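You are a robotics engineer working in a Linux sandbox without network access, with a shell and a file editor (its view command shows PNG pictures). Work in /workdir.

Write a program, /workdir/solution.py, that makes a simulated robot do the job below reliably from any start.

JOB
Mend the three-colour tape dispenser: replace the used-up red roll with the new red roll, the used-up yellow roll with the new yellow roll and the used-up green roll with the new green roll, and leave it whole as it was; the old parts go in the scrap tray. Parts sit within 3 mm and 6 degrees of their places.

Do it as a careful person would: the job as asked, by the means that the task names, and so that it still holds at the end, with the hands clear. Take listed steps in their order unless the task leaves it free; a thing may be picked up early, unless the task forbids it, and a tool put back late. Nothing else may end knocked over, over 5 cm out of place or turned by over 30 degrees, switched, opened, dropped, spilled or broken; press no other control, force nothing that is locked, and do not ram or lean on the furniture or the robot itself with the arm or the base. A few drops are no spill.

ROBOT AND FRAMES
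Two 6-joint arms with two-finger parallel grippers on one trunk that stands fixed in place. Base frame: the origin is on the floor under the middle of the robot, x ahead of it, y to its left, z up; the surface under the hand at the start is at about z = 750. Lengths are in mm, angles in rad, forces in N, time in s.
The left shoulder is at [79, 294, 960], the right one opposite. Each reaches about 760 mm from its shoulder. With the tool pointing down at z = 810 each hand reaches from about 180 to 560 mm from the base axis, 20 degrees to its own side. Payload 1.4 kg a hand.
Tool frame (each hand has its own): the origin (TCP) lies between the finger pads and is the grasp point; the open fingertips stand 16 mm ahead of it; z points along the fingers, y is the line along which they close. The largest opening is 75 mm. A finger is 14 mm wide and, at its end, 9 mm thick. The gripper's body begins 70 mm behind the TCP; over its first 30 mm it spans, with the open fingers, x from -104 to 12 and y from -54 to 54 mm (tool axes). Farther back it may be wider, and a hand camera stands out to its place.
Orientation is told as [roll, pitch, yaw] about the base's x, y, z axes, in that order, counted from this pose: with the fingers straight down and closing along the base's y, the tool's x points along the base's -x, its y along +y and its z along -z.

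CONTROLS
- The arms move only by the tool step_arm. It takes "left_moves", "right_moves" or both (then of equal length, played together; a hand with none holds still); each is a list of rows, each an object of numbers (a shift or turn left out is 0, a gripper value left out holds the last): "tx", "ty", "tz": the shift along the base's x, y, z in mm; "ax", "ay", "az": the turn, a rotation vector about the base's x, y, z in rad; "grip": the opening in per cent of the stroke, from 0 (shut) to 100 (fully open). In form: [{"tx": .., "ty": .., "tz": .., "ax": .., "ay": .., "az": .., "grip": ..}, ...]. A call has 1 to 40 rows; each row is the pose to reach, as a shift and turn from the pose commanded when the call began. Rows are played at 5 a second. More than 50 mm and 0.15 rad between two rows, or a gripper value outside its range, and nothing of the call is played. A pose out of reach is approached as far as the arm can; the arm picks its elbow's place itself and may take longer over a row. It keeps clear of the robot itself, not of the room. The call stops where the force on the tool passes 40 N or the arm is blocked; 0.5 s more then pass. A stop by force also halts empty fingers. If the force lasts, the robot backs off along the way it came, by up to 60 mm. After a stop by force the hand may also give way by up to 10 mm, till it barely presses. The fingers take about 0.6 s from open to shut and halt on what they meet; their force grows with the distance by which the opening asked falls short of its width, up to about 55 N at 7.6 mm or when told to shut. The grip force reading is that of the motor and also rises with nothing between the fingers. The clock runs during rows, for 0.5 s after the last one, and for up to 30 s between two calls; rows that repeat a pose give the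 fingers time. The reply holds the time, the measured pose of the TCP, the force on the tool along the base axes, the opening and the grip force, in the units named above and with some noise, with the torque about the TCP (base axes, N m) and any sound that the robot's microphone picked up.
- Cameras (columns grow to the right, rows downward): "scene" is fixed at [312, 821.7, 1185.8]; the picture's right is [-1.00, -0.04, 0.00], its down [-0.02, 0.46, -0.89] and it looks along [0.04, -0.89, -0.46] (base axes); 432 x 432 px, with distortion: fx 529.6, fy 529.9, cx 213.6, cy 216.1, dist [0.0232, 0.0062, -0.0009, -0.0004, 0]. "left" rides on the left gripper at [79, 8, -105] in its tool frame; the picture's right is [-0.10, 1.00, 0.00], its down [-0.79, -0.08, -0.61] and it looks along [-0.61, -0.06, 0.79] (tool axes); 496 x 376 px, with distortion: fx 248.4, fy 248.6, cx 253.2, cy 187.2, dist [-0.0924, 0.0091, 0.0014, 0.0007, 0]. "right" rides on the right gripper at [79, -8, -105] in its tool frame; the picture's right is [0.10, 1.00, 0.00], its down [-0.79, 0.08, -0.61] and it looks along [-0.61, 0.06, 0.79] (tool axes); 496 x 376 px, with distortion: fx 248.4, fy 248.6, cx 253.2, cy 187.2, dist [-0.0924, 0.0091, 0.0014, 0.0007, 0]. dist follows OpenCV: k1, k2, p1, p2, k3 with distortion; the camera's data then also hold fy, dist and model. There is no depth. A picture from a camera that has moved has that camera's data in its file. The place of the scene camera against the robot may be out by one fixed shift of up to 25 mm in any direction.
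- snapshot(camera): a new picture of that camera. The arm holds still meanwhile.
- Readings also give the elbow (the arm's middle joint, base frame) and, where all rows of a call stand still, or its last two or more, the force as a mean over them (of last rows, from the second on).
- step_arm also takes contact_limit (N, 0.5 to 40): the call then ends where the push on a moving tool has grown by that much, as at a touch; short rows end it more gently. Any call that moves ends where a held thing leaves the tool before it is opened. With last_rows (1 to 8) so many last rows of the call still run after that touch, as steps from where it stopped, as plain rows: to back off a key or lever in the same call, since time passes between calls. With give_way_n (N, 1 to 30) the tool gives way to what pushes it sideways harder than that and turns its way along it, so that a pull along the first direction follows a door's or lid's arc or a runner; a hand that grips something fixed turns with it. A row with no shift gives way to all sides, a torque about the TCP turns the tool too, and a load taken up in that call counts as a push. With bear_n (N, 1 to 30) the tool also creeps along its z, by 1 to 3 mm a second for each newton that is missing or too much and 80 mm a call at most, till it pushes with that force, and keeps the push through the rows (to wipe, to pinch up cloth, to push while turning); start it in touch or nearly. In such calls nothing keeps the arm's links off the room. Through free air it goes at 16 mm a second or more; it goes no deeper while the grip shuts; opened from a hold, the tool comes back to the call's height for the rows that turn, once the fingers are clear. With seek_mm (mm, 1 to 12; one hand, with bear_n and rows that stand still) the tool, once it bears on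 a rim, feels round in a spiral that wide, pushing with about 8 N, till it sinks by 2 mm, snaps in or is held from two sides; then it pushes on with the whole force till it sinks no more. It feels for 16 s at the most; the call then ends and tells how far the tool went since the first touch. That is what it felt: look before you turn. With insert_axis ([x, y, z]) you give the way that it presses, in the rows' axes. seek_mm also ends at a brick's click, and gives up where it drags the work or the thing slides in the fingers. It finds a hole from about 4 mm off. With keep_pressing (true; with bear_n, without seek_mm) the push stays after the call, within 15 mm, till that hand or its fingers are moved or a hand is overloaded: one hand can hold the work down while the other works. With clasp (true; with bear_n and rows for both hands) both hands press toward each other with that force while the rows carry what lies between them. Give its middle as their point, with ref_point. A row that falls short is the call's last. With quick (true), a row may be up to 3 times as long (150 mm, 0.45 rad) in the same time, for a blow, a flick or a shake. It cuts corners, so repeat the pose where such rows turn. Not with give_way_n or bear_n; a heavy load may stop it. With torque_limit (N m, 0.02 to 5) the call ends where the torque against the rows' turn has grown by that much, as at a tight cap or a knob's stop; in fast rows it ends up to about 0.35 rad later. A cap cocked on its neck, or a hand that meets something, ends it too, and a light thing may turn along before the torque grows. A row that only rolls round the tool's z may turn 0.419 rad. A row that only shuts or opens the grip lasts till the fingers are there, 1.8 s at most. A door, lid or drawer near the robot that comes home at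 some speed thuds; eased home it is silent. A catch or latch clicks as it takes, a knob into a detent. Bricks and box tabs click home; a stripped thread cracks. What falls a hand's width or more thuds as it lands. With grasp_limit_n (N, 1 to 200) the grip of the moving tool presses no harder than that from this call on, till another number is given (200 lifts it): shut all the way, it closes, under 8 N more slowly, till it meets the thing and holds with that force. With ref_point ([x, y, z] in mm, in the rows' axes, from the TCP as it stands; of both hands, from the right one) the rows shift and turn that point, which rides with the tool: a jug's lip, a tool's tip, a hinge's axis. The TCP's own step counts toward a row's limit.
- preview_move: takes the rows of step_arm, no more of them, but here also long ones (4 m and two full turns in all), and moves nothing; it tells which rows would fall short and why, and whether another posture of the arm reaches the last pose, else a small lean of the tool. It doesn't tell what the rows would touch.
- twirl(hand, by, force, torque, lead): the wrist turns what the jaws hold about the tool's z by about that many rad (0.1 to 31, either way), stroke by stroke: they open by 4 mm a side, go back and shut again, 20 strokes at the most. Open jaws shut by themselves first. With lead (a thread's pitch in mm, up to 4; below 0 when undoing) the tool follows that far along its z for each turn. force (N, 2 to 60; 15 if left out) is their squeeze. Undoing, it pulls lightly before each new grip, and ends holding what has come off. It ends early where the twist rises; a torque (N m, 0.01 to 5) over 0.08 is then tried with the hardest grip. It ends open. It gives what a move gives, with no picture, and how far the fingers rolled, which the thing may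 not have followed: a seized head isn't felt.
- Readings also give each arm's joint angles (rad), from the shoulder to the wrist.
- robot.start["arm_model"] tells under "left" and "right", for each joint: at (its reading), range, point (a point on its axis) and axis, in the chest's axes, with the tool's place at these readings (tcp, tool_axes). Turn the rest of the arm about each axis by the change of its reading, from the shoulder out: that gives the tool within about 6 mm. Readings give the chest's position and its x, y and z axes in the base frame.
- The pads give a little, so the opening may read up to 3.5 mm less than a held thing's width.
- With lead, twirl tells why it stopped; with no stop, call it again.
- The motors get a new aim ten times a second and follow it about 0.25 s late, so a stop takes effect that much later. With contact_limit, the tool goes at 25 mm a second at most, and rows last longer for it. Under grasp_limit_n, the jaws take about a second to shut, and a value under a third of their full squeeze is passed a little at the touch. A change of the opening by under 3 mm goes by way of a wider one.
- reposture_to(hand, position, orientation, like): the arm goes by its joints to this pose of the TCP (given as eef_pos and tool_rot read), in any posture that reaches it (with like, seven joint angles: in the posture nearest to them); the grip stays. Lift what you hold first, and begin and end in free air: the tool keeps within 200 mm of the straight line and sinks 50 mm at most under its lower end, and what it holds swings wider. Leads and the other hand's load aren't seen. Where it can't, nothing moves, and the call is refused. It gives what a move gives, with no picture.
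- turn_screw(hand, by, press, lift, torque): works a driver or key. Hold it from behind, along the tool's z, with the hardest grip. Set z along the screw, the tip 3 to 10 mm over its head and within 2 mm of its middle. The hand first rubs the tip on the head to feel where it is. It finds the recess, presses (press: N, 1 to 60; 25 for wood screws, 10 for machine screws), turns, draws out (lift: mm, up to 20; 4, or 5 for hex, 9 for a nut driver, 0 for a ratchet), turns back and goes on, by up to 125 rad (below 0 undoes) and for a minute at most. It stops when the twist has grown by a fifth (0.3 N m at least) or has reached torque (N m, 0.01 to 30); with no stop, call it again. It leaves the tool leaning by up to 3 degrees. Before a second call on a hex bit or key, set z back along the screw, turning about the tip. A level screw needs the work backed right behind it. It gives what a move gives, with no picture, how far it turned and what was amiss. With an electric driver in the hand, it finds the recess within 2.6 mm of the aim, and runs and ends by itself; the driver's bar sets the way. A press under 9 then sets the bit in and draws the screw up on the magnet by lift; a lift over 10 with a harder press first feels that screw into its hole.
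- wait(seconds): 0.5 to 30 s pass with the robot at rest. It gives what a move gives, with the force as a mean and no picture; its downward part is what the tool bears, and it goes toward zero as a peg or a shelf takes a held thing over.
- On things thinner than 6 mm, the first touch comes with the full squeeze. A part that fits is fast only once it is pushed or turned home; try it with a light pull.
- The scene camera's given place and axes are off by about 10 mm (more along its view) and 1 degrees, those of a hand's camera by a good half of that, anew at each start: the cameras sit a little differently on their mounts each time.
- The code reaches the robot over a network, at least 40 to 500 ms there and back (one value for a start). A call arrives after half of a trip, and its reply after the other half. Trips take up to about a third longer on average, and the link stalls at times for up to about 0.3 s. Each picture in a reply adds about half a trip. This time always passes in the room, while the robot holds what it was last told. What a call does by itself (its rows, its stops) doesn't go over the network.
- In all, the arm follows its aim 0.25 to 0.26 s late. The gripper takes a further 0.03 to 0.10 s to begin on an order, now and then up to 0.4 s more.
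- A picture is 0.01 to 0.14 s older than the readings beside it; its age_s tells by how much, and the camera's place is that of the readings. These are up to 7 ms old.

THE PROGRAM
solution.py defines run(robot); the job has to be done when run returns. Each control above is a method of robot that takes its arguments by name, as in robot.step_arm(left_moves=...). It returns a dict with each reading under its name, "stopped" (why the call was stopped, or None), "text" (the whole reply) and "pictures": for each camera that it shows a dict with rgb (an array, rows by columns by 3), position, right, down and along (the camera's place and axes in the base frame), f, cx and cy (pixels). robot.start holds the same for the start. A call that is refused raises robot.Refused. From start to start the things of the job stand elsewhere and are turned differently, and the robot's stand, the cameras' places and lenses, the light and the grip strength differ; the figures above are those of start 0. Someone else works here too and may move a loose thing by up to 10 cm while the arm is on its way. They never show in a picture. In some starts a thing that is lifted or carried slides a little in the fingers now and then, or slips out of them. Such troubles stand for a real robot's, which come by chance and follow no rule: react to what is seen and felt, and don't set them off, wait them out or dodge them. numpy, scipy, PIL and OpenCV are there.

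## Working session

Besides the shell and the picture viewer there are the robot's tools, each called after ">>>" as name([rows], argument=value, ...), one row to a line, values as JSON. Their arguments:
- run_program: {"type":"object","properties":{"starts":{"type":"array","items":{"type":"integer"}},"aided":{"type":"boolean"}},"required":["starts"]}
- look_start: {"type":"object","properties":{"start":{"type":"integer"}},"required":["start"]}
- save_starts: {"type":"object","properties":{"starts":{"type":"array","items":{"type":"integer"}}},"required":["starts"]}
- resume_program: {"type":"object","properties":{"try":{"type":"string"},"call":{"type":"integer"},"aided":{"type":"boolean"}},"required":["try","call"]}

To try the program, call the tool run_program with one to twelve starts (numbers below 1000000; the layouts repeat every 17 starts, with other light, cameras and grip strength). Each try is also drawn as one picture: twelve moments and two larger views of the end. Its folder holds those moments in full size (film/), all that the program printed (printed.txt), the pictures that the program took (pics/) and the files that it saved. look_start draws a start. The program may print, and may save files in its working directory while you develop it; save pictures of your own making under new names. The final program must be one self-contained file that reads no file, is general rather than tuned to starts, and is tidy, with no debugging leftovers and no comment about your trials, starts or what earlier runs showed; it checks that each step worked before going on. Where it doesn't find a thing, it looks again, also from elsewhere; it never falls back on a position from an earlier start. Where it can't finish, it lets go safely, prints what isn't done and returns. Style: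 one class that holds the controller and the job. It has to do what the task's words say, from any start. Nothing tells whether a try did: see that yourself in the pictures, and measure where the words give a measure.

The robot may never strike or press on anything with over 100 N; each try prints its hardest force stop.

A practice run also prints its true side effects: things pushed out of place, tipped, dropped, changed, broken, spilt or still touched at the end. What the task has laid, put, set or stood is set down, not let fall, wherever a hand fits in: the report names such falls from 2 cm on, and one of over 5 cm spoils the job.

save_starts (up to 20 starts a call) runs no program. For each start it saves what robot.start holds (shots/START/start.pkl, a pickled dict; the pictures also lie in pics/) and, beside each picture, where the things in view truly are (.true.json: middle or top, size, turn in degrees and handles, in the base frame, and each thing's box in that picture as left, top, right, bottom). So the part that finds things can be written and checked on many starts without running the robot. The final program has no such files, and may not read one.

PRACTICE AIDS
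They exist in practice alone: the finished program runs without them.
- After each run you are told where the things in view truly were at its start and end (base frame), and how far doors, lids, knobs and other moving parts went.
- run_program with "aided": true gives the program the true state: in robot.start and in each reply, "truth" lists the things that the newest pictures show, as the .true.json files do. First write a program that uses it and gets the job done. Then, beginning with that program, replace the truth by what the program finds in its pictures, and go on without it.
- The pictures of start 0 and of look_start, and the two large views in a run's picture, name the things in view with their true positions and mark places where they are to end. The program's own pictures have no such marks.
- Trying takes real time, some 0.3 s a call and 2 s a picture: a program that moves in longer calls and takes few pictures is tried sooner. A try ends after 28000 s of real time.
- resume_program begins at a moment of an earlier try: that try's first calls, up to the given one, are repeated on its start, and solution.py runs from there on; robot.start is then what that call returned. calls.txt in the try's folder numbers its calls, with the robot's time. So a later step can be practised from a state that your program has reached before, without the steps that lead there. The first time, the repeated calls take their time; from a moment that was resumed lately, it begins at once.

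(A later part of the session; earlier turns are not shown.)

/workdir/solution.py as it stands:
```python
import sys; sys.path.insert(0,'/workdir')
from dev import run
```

```bash
cd /workdir && cat src/c_models.py; sed -n '1,158p' src/d_find.py
```

```text
# ------------------------------------------------------------------------ shapes of the things

def lines(items, step, trim=1.0):
    """Edges along straight lines, each given as start, end, inner side and change of colour."""
    rows = []
    for start, end, inward, change in items:
        start, span = np.array(start, float), np.subtract(end, start)
        count = max(1, round((norm(span) - 2 * trim) / step) + 1)
        for t in np.linspace(trim, norm(span) - trim, count + 2)[1:-1]:
            rows.append([start + unit(span) * t, unit(span), inward, change])
    return tuple(np.array(rows, float).reshape(-1, 4, 3).transpose(1, 0, 2))


def arc(eye, radius, place, inward, change, facing=(-1.0, 1.0)):
    """Edges on a circle round x where the mantle faces the eye so much; inward is (x, radial)."""
    t = np.linspace(0, 2 * np.pi, int(3.2 * radius), endpoint=False)
    out = np.c_[np.zeros(len(t)), np.cos(t), np.sin(t)]
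    toward = (unit(eye - out * radius - X * place) * out).sum(1)
    out = out[(toward > facing[0]) & (toward < facing[1])]
    return (out * radius + X * place, np.cross(X, out), out * inward[1] + X * inward[0],
            np.tile(change, (len(out), 1)))


def flanks(eye, radius, start, end, change):
    """The two straight edges in a cylinder's outline."""
    distance, items = np.hypot(eye[1], eye[2]), []
    for side in (-1, 1) if distance > radius + 1 else ():
        t = np.arctan2(eye[2], eye[1]) + side * np.arccos(radius / distance)
        out = np.array([0, np.cos(t), np.sin(t)])
        items.append((out * radius + X * start, out * radius + X * end, -out, change))
    return lines(items, 2.0, 0.0)


def rims(eye, radius, start, end, change):
    """The round edges in a cylinder's outline."""
    return [arc(eye, radius, place, (0, -1), change, (-1, -0.05)) if side * (eye[0] - place) > 0
            else arc(eye, radius, place, (-side, 0), change, (0.1, 1))
            for side, place in ((-1, start), (1, end))]


def joined(parts):
    return tuple(np.concatenate(arrays) for arrays in zip(*parts))


def parts_of(radius, spindle):
    """A new roll, a used-up core or a bare spindle as cylinders: radius, start, end and material.
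    `spindle` tells how far a spindle stands out of its home in a ring; it is None without one."""
    parts = {ROLL: [(ROLL, -HALF, HALF, "tape"), (CORE, -HALF - 0.1, HALF + 0.1, "card")],
             CORE: [(CORE, -HALF, HALF, "card"), (CORE + 0.1, -3.2, 3.2, "tape")], DRUM: []}[radius]
    if spindle is None:
        return parts + [(BORE, -HALF - 0.2, HALF + 0.2, "air")]
    return parts + [(r, start + spindle, end + spindle, "black")
                    for r, start, end in ((DRUM, -NOSE, HALF), (COLLAR, HALF, SPINDLE), (2.5, -PIN, PIN))]


def round_model(colour, radius, spindle):
    """The edges of what `parts_of` describes."""
    hue, parts = HUE[colour], parts_of(radius, spindle)
    solids = [cylinder(r, start, end, -0.7) for r, start, end, _ in parts[:1] + parts[1 + (radius > DRUM):]]

    def model(eye):
        face, outline, edges = np.sign(eye[0]) * HALF, hue if radius == ROLL else ANY, []
        if radius > DRUM:
            edges += rims(eye, radius, -HALF, HALF, outline)
            edges.append(flanks(eye, radius, -HALF, HALF, outline))
        if radius == ROLL:
            edges.append(arc(eye, CORE, face, (0, 1), hue * 0.5 + DARK * 0.7))
        if radius == CORE:
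            edges += [arc(eye, CORE, side * 3.2, (-side, 0), hue + DARK * 0.36, (0.12, 1)) for side in (-1, 1)]
        if spindle is None:
            edges.append(arc(eye, BORE, face, (0, 1), LIGHT))
        else:
            drum, collar = ((r - GLOSS, start, end, DARK) for r, start, end, _ in parts[-3:-1])
            edges += [rims(eye, *drum)[0], flanks(eye, *drum), flanks(eye, *collar), rims(eye, *collar)[1]]
        return joined(edges), solids
    return model


def dispenser_shape():
    """The edges and the solids of the dispenser: four slotted walls, the labelled front and the base."""
    half, base, slot = 7.35, -30.7, 3.7
    outer = 81 + half
    wall = [(-46.5, -8.8), (-25, 12), (-7.9, 12), (7.9, 12), (24, 12), (50, -0.3)]
    brow, foot = np.array([0, 84.8, -0.3]), np.array([0, 97.3, base])
    items, solids = [], []
    for x in (-81, -27, 27, 81):
        for side in (-1, 1):
            face = x + side * half
            items += [((face, *wall[k]), (face, *wall[k + 1]), -side * X, LIGHT if abs(face) < 85 else ANY)
                      for k in (0, 1, 3, 4)]
            items.append(((x - half, side * 7.9, 12), (x + half, side * 7.9, 12), side * Y, LIGHT))
        for outline in ([(-46.5, base), *wall[:3], (-slot, 5.4), (-slot, base)],
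                        [(slot, base), (slot, 5.4), *wall[3:], (50, base)],
                        [(-slot, base), (slot, base), (slot, -2.5), (-slot, -2.5)]):
            solids.append(solid([(x + side * half, *p) for p in outline for side in (-1, 1)], -0.4))
    front = [(50, base), wall[-1], brow[1:], foot[1:]]
    solids.append(solid([(side * outer, *p) for p in front for side in (-1, 1)], -0.4))
    for colour, x in BAY.items():
        items.append(((x - 27 + half, *wall[-1]), (x + 27 - half, *wall[-1]), Y, LIGHT))
        left, right, hue = X * (x - 13.9), X * (x + 13.9), HUE[colour]
        for a, b in ((np.array([0, 54, -0.3]), np.array([0, 72, -0.3])),
                     (brow + (foot - brow) * 0.22 + Y * 0.3, brow + (foot - brow) * 0.77 + Y * 0.3)):
            items += [(a + left, a + right, b - a, hue), (b + left, b + right, a - b, hue),
                      (a + left, b + left, X, hue), (a + right, b + right, -X, hue)]
    for side in (-1, 1):
        items.append(((side * outer, -46.5, base), foot + side * outer * X, Z, LIGHT))
        items.append(((side * outer, *wall[-1]), brow + side * outer * X, -side * X, ANY))
    items.append((foot - outer * X, foot + outer * X, Z, LIGHT))
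    return lines(items, 4.0, 0.0), solids + [box((-89.5, -54, -AXLE_HEIGHT), (89.5, 100, base - 1))]


DISPENSER_EDGES, DISPENSER_SOLIDS = dispenser_shape()
LABELS = [(0, 63, 0), (0, 91, -15)]
FINGER = [(6.5, 15, 2.7), (-6.4, 15, 2.7), (6.5, -12, 7.5), (-25.5, -12, 7.5), (6.5, -48, 22.4),
          (-38, -30, 10), (6.5, -62, 24), (-62, -48, 14), (-100, -62, 14)]


def finger_model(width):
    """The outline of both fingers as their own camera sees it; FINGER holds x, z and thickness."""
    items = []
    for side in (-1, 1):
        def at(x, z, thick):
            return np.array([x, side * (width / 2 + thick), z])
        tip, heel = at(6.5, 15, 0), at(-6.4, 15, 0)
        items += [(tip, at(*FINGER[0]), -Z, DARK), (at(*FINGER[0]), at(*FINGER[2]), -side * Y, DARK),
                  (at(*FINGER[2]), at(6.5, -43, 20.3), -side * Y, DARK), (tip, heel, side * Y, DARK),
                  (heel, at(-32, -21, 0), side * Y, DARK)]
    edges = joined([lines(items, 2.0, 0.5), lines(items[::5], 0.4, 0.6)])
    return lambda eye: (edges, [])


def hand_parts(width):
    """The corners of a hand's two fingers, body, wrist and camera, in the tool's frame."""
    fingers = [np.array([(x, side * (width / 2 + k * thick), z) for x, z, thick in FINGER for k in (0, 1)])
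               for side in (-1, 1)]
    corners = np.array([(x, y, z) for x in (-1, 1) for y in (-1, 1) for z in (-1, 1)])
    return fingers + [corners * half + middle for half, middle in (
        ((58, 56, 19), (-46, 0, -81)), ((34, 34, 55), (-45, 0, -155)), ((58, 19, 15), (46, 0, -116)))]


@lru_cache(None)
def hand_shape(width):
    """A hand's convex parts, and points along their edges that are densest at the fingertips."""
    parts, points = hand_parts(width), []
    for finger in parts[:2]:
        for a, b in ((0, 2), (0, 12), (1, 5), (2, 16), (3, 17), (5, 13), (3, 7), (7, 17)):
            points.append(finger[a] + np.outer(np.linspace(0, 1, 14 if a < 4 < b else 5) ** 2, finger[b] - finger[a]))
    points += [part.mean(0) + lattice((1, 0.5), (1, 1), (1, 1)) * np.ptp(part, axis=0) / 2 for part in parts[2:]]
    body = parts[2].mean(0) + lattice((1, 0.2), (1, 0.2), (1, 1)) * np.ptp(parts[2], axis=0) / 2
    return Record(solids=[solid(part) for part in parts], points=np.concatenate(points), body=body)


def hand_solids(width, grow=0.0):
    return [planes - [0, 0, 0, grow] for planes in hand_shape(round(width)).solids]


def hand_points(width=STROKE):
    return hand_shape(round(width)).points


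def bodies_apart(A, B):
    """How far the bodies of two hands are from where the robot itself would keep them apart."""
    shape = hand_shape(STROKE)
    return min(clearance(apply(T, shape.body), shape.solids[2:3]) for T in (inverse(A) @ B, inverse(B) @ A)) - 21


def hands_apart(A, width, B, other_width):
    """The clearance between two hands."""
    return min(clearance(apply(inverse(B) @ A, hand_points(width)), hand_solids(other_width)),
               clearance(apply(inverse(A) @ B, hand_points(other_width)), hand_solids(width)), bodies_apart(A, B))


def nominal_camera(hand):
    right, along = unit([-0.0975 * SIDE[hand], 0.9952, 0]), np.array([-0.6091, -0.0596 * SIDE[hand], 0.7908])
    along = unit(along - right * (along @ right))
    return pose(np.c_[right, np.cross(along, right), along], (79.2, 7.7 * SIDE[hand], -104.3))


def in_hand(tilt, along, depth):
    """A thing's pose in the tool's frame: its axis is `tilt` degrees off the way back along the
    fingers, and the point `along` its axis lies `depth` ahead of the TCP."""
    axis = np.array([-np.sin(np.radians(tilt)), 0, -np.cos(np.radians(tilt))])
    return axis_pose(Z * depth - axis * along, axis, np.cross(axis, Y))


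TRUNK = [box((-150, -445, 780), (160, 445, 852)), box((0, 250, 850), (110, 350, 1050)),
         box((0, -350, 850), (110, -250, 1050))]


def in_side_walls(points, *places):
    """Which points are so far aside of the desk's middle and of these places that a wall may stand there."""
    ys = [place[1, 3] for place in places]
    low, high = min([-300] + ys) - 85, max([300] + ys) + 85
    return (points[:, 0] > 280) & (points[:, 2] < TABLE + 215) & ((points[:, 1] < low) | (points[:, 1] > high))


def make_thing(name, colour, radius, force, spindle):
    """`fast` tells whether a spindle has snapped into it, `shifted` whether it has been set down elsewhere,
    `hint` where to look if its place is lost; `sought` and `missed` count such searches, and the vain ones."""
    return Record(name=name, colour=colour, radius=radius, force=force, spindle=spindle, fast=spindle is not None,
                  place=None, shifted=False, hint=MIDDLE, sought=0, missed=0, done=False)


def model_of(thing):
    return round_model(thing.colour, thing.radius, thing.spindle)


def solids_of(thing):
    return [cylinder(r, start, end, 1) for r, start, end, _ in parts_of(thing.radius, thing.spindle)]


def resting_height(parts, axis):
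    """How far a round thing's middle is above its lowest point."""
    return max(r * np.hypot(*axis[:2]) - min(start * axis[2], end * axis[2]) for r, start, end, _ in parts)


def girth(thing, grip):
    """The width of a thing where the pads meet it."""
    return 2 * (COLLAR if apply(inverse(grip), 10 * Z)[0] > HALF else thing.radius)


def from_side(grip):
    return abs(grip[2, 0]) < 0.68


def from_nose(grip):
    return grip[2, 0] >= 0.68


# ------------------------------------------------------------------- finding things by colour

PALE = 0.65
CELL = 4.0
CELLS = np.stack(np.meshgrid(np.arange(100, 780, CELL), np.arange(-640, 640, CELL), indexing="ij"), -1)
RULERS = np.array([(lattice((0, 1), (80, CELL)) + (offset, 0)) @ spin(Z, degrees)[:2, :2]
                   for degrees in range(0, 360, 4) for offset in range(14, 60, 2)])
FARTHEST = 630.0  # No hand could work in a tray, or take a spindle, farther ahead.


def tape_mask(view, colour, strength=1.0):
    """Which pixels have one of the tapes' colours, at least this strong; a sheen makes it paler."""
    if not view.tapes:
        image = cv2.GaussianBlur(view.image, (0, 0), 0.8)
        level = image.mean(2)
        plain = (image.max(2) - image.min(2) < 0.3 * level) & (level > 60)
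        if plain.any():
            image = image / unit(np.median(image[plain], 0))
        hue, saturation, value = cv2.split(cv2.cvtColor(np.float32(image / 441), cv2.COLOR_RGB2HSV))
        for name, middle, spread, least in zip(COLOURS, (0, 46, 135), (16, 12, 28), (0.42, 0.55, 0.38)):
            view.tapes[name] = (abs((hue - middle + 180) % 360 - 180) < spread) * (value > 0.1) * saturation / least
    return view.tapes[colour] > strength


def colour_blobs(view, colour):
    """The middles and areas of the patches of one of the tapes' colours."""
    _, _, stats, middles = cv2.connectedComponentsWithStats(np.uint8(tape_mask(view, colour)))
    return [(middle, stat[4]) for middle, stat in zip(middles[1:], stats[1:]) if stat[4] >= 10]


def on_desk(point):
    return 120 < point[0] < 760 and abs(point[1]) < 620


def dispenser_guesses(view):
    """Poses of the dispenser that rows of red, yellow and green patches suggest."""
    guesses = []
    for _, ahead, height in (*LABELS, (0, 0, 10)):
        spots = {}
        for colour in COLOURS:
            pixels = [middle for middle, _ in colour_blobs(view, colour)]
            places = on_level(view, pixels, TABLE + AXLE_HEIGHT + height) if pixels else []
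            spots[colour] = [p for p in places if on_desk(p)]
        for red in spots["red"]:
            for green in spots["green"]:
                middle = (red + green) / 2
                if abs(norm(red - green) - 108) < 22 and any(norm(p - middle) < 12 for p in spots["yellow"]):
                    guess = axis_pose(middle, red - green, Z) @ shift((0, -ahead, -height))
                    if all(apart(guess, other)[0] > 10 for other in guesses):
                        guesses.append(guess)
    return guesses


def patches(view, thing):
    """Places, just above the desk, of patches that have the colour and about the size of a thing."""
    if thing.radius == DRUM:
        grey, seen = top_view(view, CELLS, TABLE + DRUM, np.log(view.image.mean(2) + 15))
        grey = np.where(seen, grey, np.log(135))
        contrast = cv2.GaussianBlur(grey, (0, 0), 6) - cv2.GaussianBlur(grey, (0, 0), 2)
        peaks = (contrast == cv2.dilate(contrast, np.ones((7, 7)))) & (contrast > 0.15) & seen
        return [np.r_[cell, TABLE + DRUM] for cell in CELLS[peaks] if on_desk(cell) and cell[0] < FARTHEST]
    places, (least, most) = [], (300, 5500) if thing.radius == ROLL else (25, 500)
    for middle, area in colour_blobs(view, thing.colour):
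        place = on_level(view, middle, TABLE + DRUM)[0]
        if on_desk(place) and least < area * (norm(place - view.camera[:3, 3]) / view.focal[0]) ** 2 < most:
            places.append(place)
    return places


def paint_match(view, colour, parts, T):
    """The share of a round thing's visible surface that looks like the material it should be,
    and the share of it that is visible."""
    rays = T[:3, 3] + lattice((42, 2), (42, 2), (0, 1))
    shares = np.array([entry(rays, planes) for planes in moved(T, [cylinder(*part[:3]) for part in parts])])
    hit = np.isfinite(shares.min(0))
    pixels, seen = in_sight(view, rays[hit] * shares.min(0)[hit, None])
    at = tuple(np.rint(pixels[seen]).astype(int).T[::-1])
    material = np.array([part[3] for part in parts])[shares.argmin(0)[hit][seen]]
    tape, grey = cv2.dilate(np.uint8(tape_mask(view, colour, PALE)), np.ones((3, 3)))[at] > 0, view.image[at].mean(1)
    ring = view.image[at][(material == "tape") | (material == "card")]
    level = np.percentile(ring.max(1), 70) if len(ring) > 10 else 120
    shade = np.select([material == "black", material == "card"],
                      [grey < max(0.58 * level, 45), grey > min(0.42 * level, 50)], True)
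    agrees = np.where(material == "tape", tape, shade & ~tape_mask(view, colour)[at])
    return agrees.sum() / (len(agrees) + 5), seen.sum() / (len(seen) + 1)


def agreement(found):
    """How well the edges and the colours of a fitted round thing agree with the picture."""
    return found.score * found.paint ** 2 * min(1, found.count / 40)


def at_rest(eye, place, floor):
    """The pose of a bare spindle put right by the floor it lies on; it is too small to tell its distance."""
    at, axis, parts = place[:3, 3], place[:3, 0], parts_of(DRUM, 0)
    rise = min((0.1, -0.92, -1), key=lambda rise: abs(np.arcsin(rise) - np.arcsin(axis[2])))
    if abs(rise - axis[2]) < 0.35:
        axis = unit(axis * (1, 1, 0)) * np.sqrt(1 - rise ** 2) + Z * rise
    height = floor + resting_height(parts[:2] if rise == -1 else parts, axis)
    if abs(height - at[2]) > 11:
        return place
    return axis_pose(eye + (at - eye) * (height - eye[2]) / (at[2] - eye[2]), axis, place[:3, 2])


def top_view(view, cells, height, image):
    """An image of the view sampled at the cells of a level plane, and which cells it shows."""
    points = np.c_[cells.reshape(-1, 2), np.full(cells[..., 0].size, height)]
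    pixels, seen = in_sight(view, apply(inverse(view.camera), points))
    pixels = pixels.reshape(cells.shape).astype(np.float32)
    return cv2.remap(image, pixels, None, cv2.INTER_LINEAR), seen.reshape(cells.shape[:2])


def tray_edges():
    items = []
    for k in (0, 1):
        for side in (-1, 1):
            out, along = side * np.eye(3)[k], np.eye(3)[1 - k] * (TRAY.half[1 - k] - 14)
            for height in (2, TRAY.rim - 1):
                middle = out * TRAY.half[k] + Z * height
                items.append((middle - along, middle + along, -out, DARK))
    return lines(items, 5.0)


def tray_model(eye, edges=tray_edges()):
    """The outline of the scrap tray: the foot of its near walls and the rim of its far ones."""
    points, _, inward, _ = edges
    near_side = ((points - eye) * inward).sum(1) > 0
    outline = near_side == (points[:, 2] < TRAY.rim / 2)
    return tuple(a[outline] for a in edges), []


def tray_guesses(view):
    """Poses at which a dark patch of the scrap tray's size lies in lighter surroundings."""
    grey, seen = top_view(view, CELLS, TABLE + TRAY.rim / 2, view.image.mean(2))
    if seen.sum() < 1500:
        return []
    dark = np.where(seen, np.where(grey < 0.55 * np.percentile(grey[seen], 70), 1, -1), 0).astype(np.float32)
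    offsets, found = lattice((140, CELL), (140, CELL)), []
    for degrees in range(0, 180, 10):
        local = offsets @ spin(Z, degrees)[:2, :2]
        beyond = (np.abs(local) - TRAY.half).max(1).reshape(71, 71)
        inner, outer = beyond < -6, (beyond > 14) & (beyond < 34)
        inside = cv2.filter2D(dark, -1, inner / np.float32(inner.sum()), borderType=cv2.BORDER_CONSTANT)
        around = cv2.filter2D(dark, -1, outer / np.float32(outer.sum()), borderType=cv2.BORDER_CONSTANT)
        match = (np.minimum(inside, -1.5 * around) + 0.3 * (inside - around)) * (CELLS[..., 0] < FARTHEST)
        cell = np.unravel_index(match.argmax(), match.shape)
        found.append((match[cell], shift((*CELLS[cell], TABLE)) @ spin(Z, degrees)))
    return [T for match, T in sorted(found, key=lambda f: -f[0])[:3] if match > 0.6]


def desk_view(view, image, rise=0):
    """An image of the view sampled just above the desk's cells, and which of them it shows steeply enough."""
    foot, height = view.camera[:2, 3], view.camera[2, 3] - TABLE
    cells, seen = top_view(view, foot + (CELLS - foot) * height / (height - rise), TABLE, image)
    return cells, seen & cells_near(foot, 1.6 * height)
```

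```bash
cd /workdir && cat src/[a-z]_*.py > solution.py && awk 'length>120' solution.py | wc -l && python3 -c "import solution; print('ok')" && (python3 -m pyflakes solution.py 2>/dev/null || true) && wc -l solution.py && cp solution.py old/solution_041.py && rm -rf old/src_041 && cp -r src old/src_041
```

```text
0
ok
1989 solution.py
```

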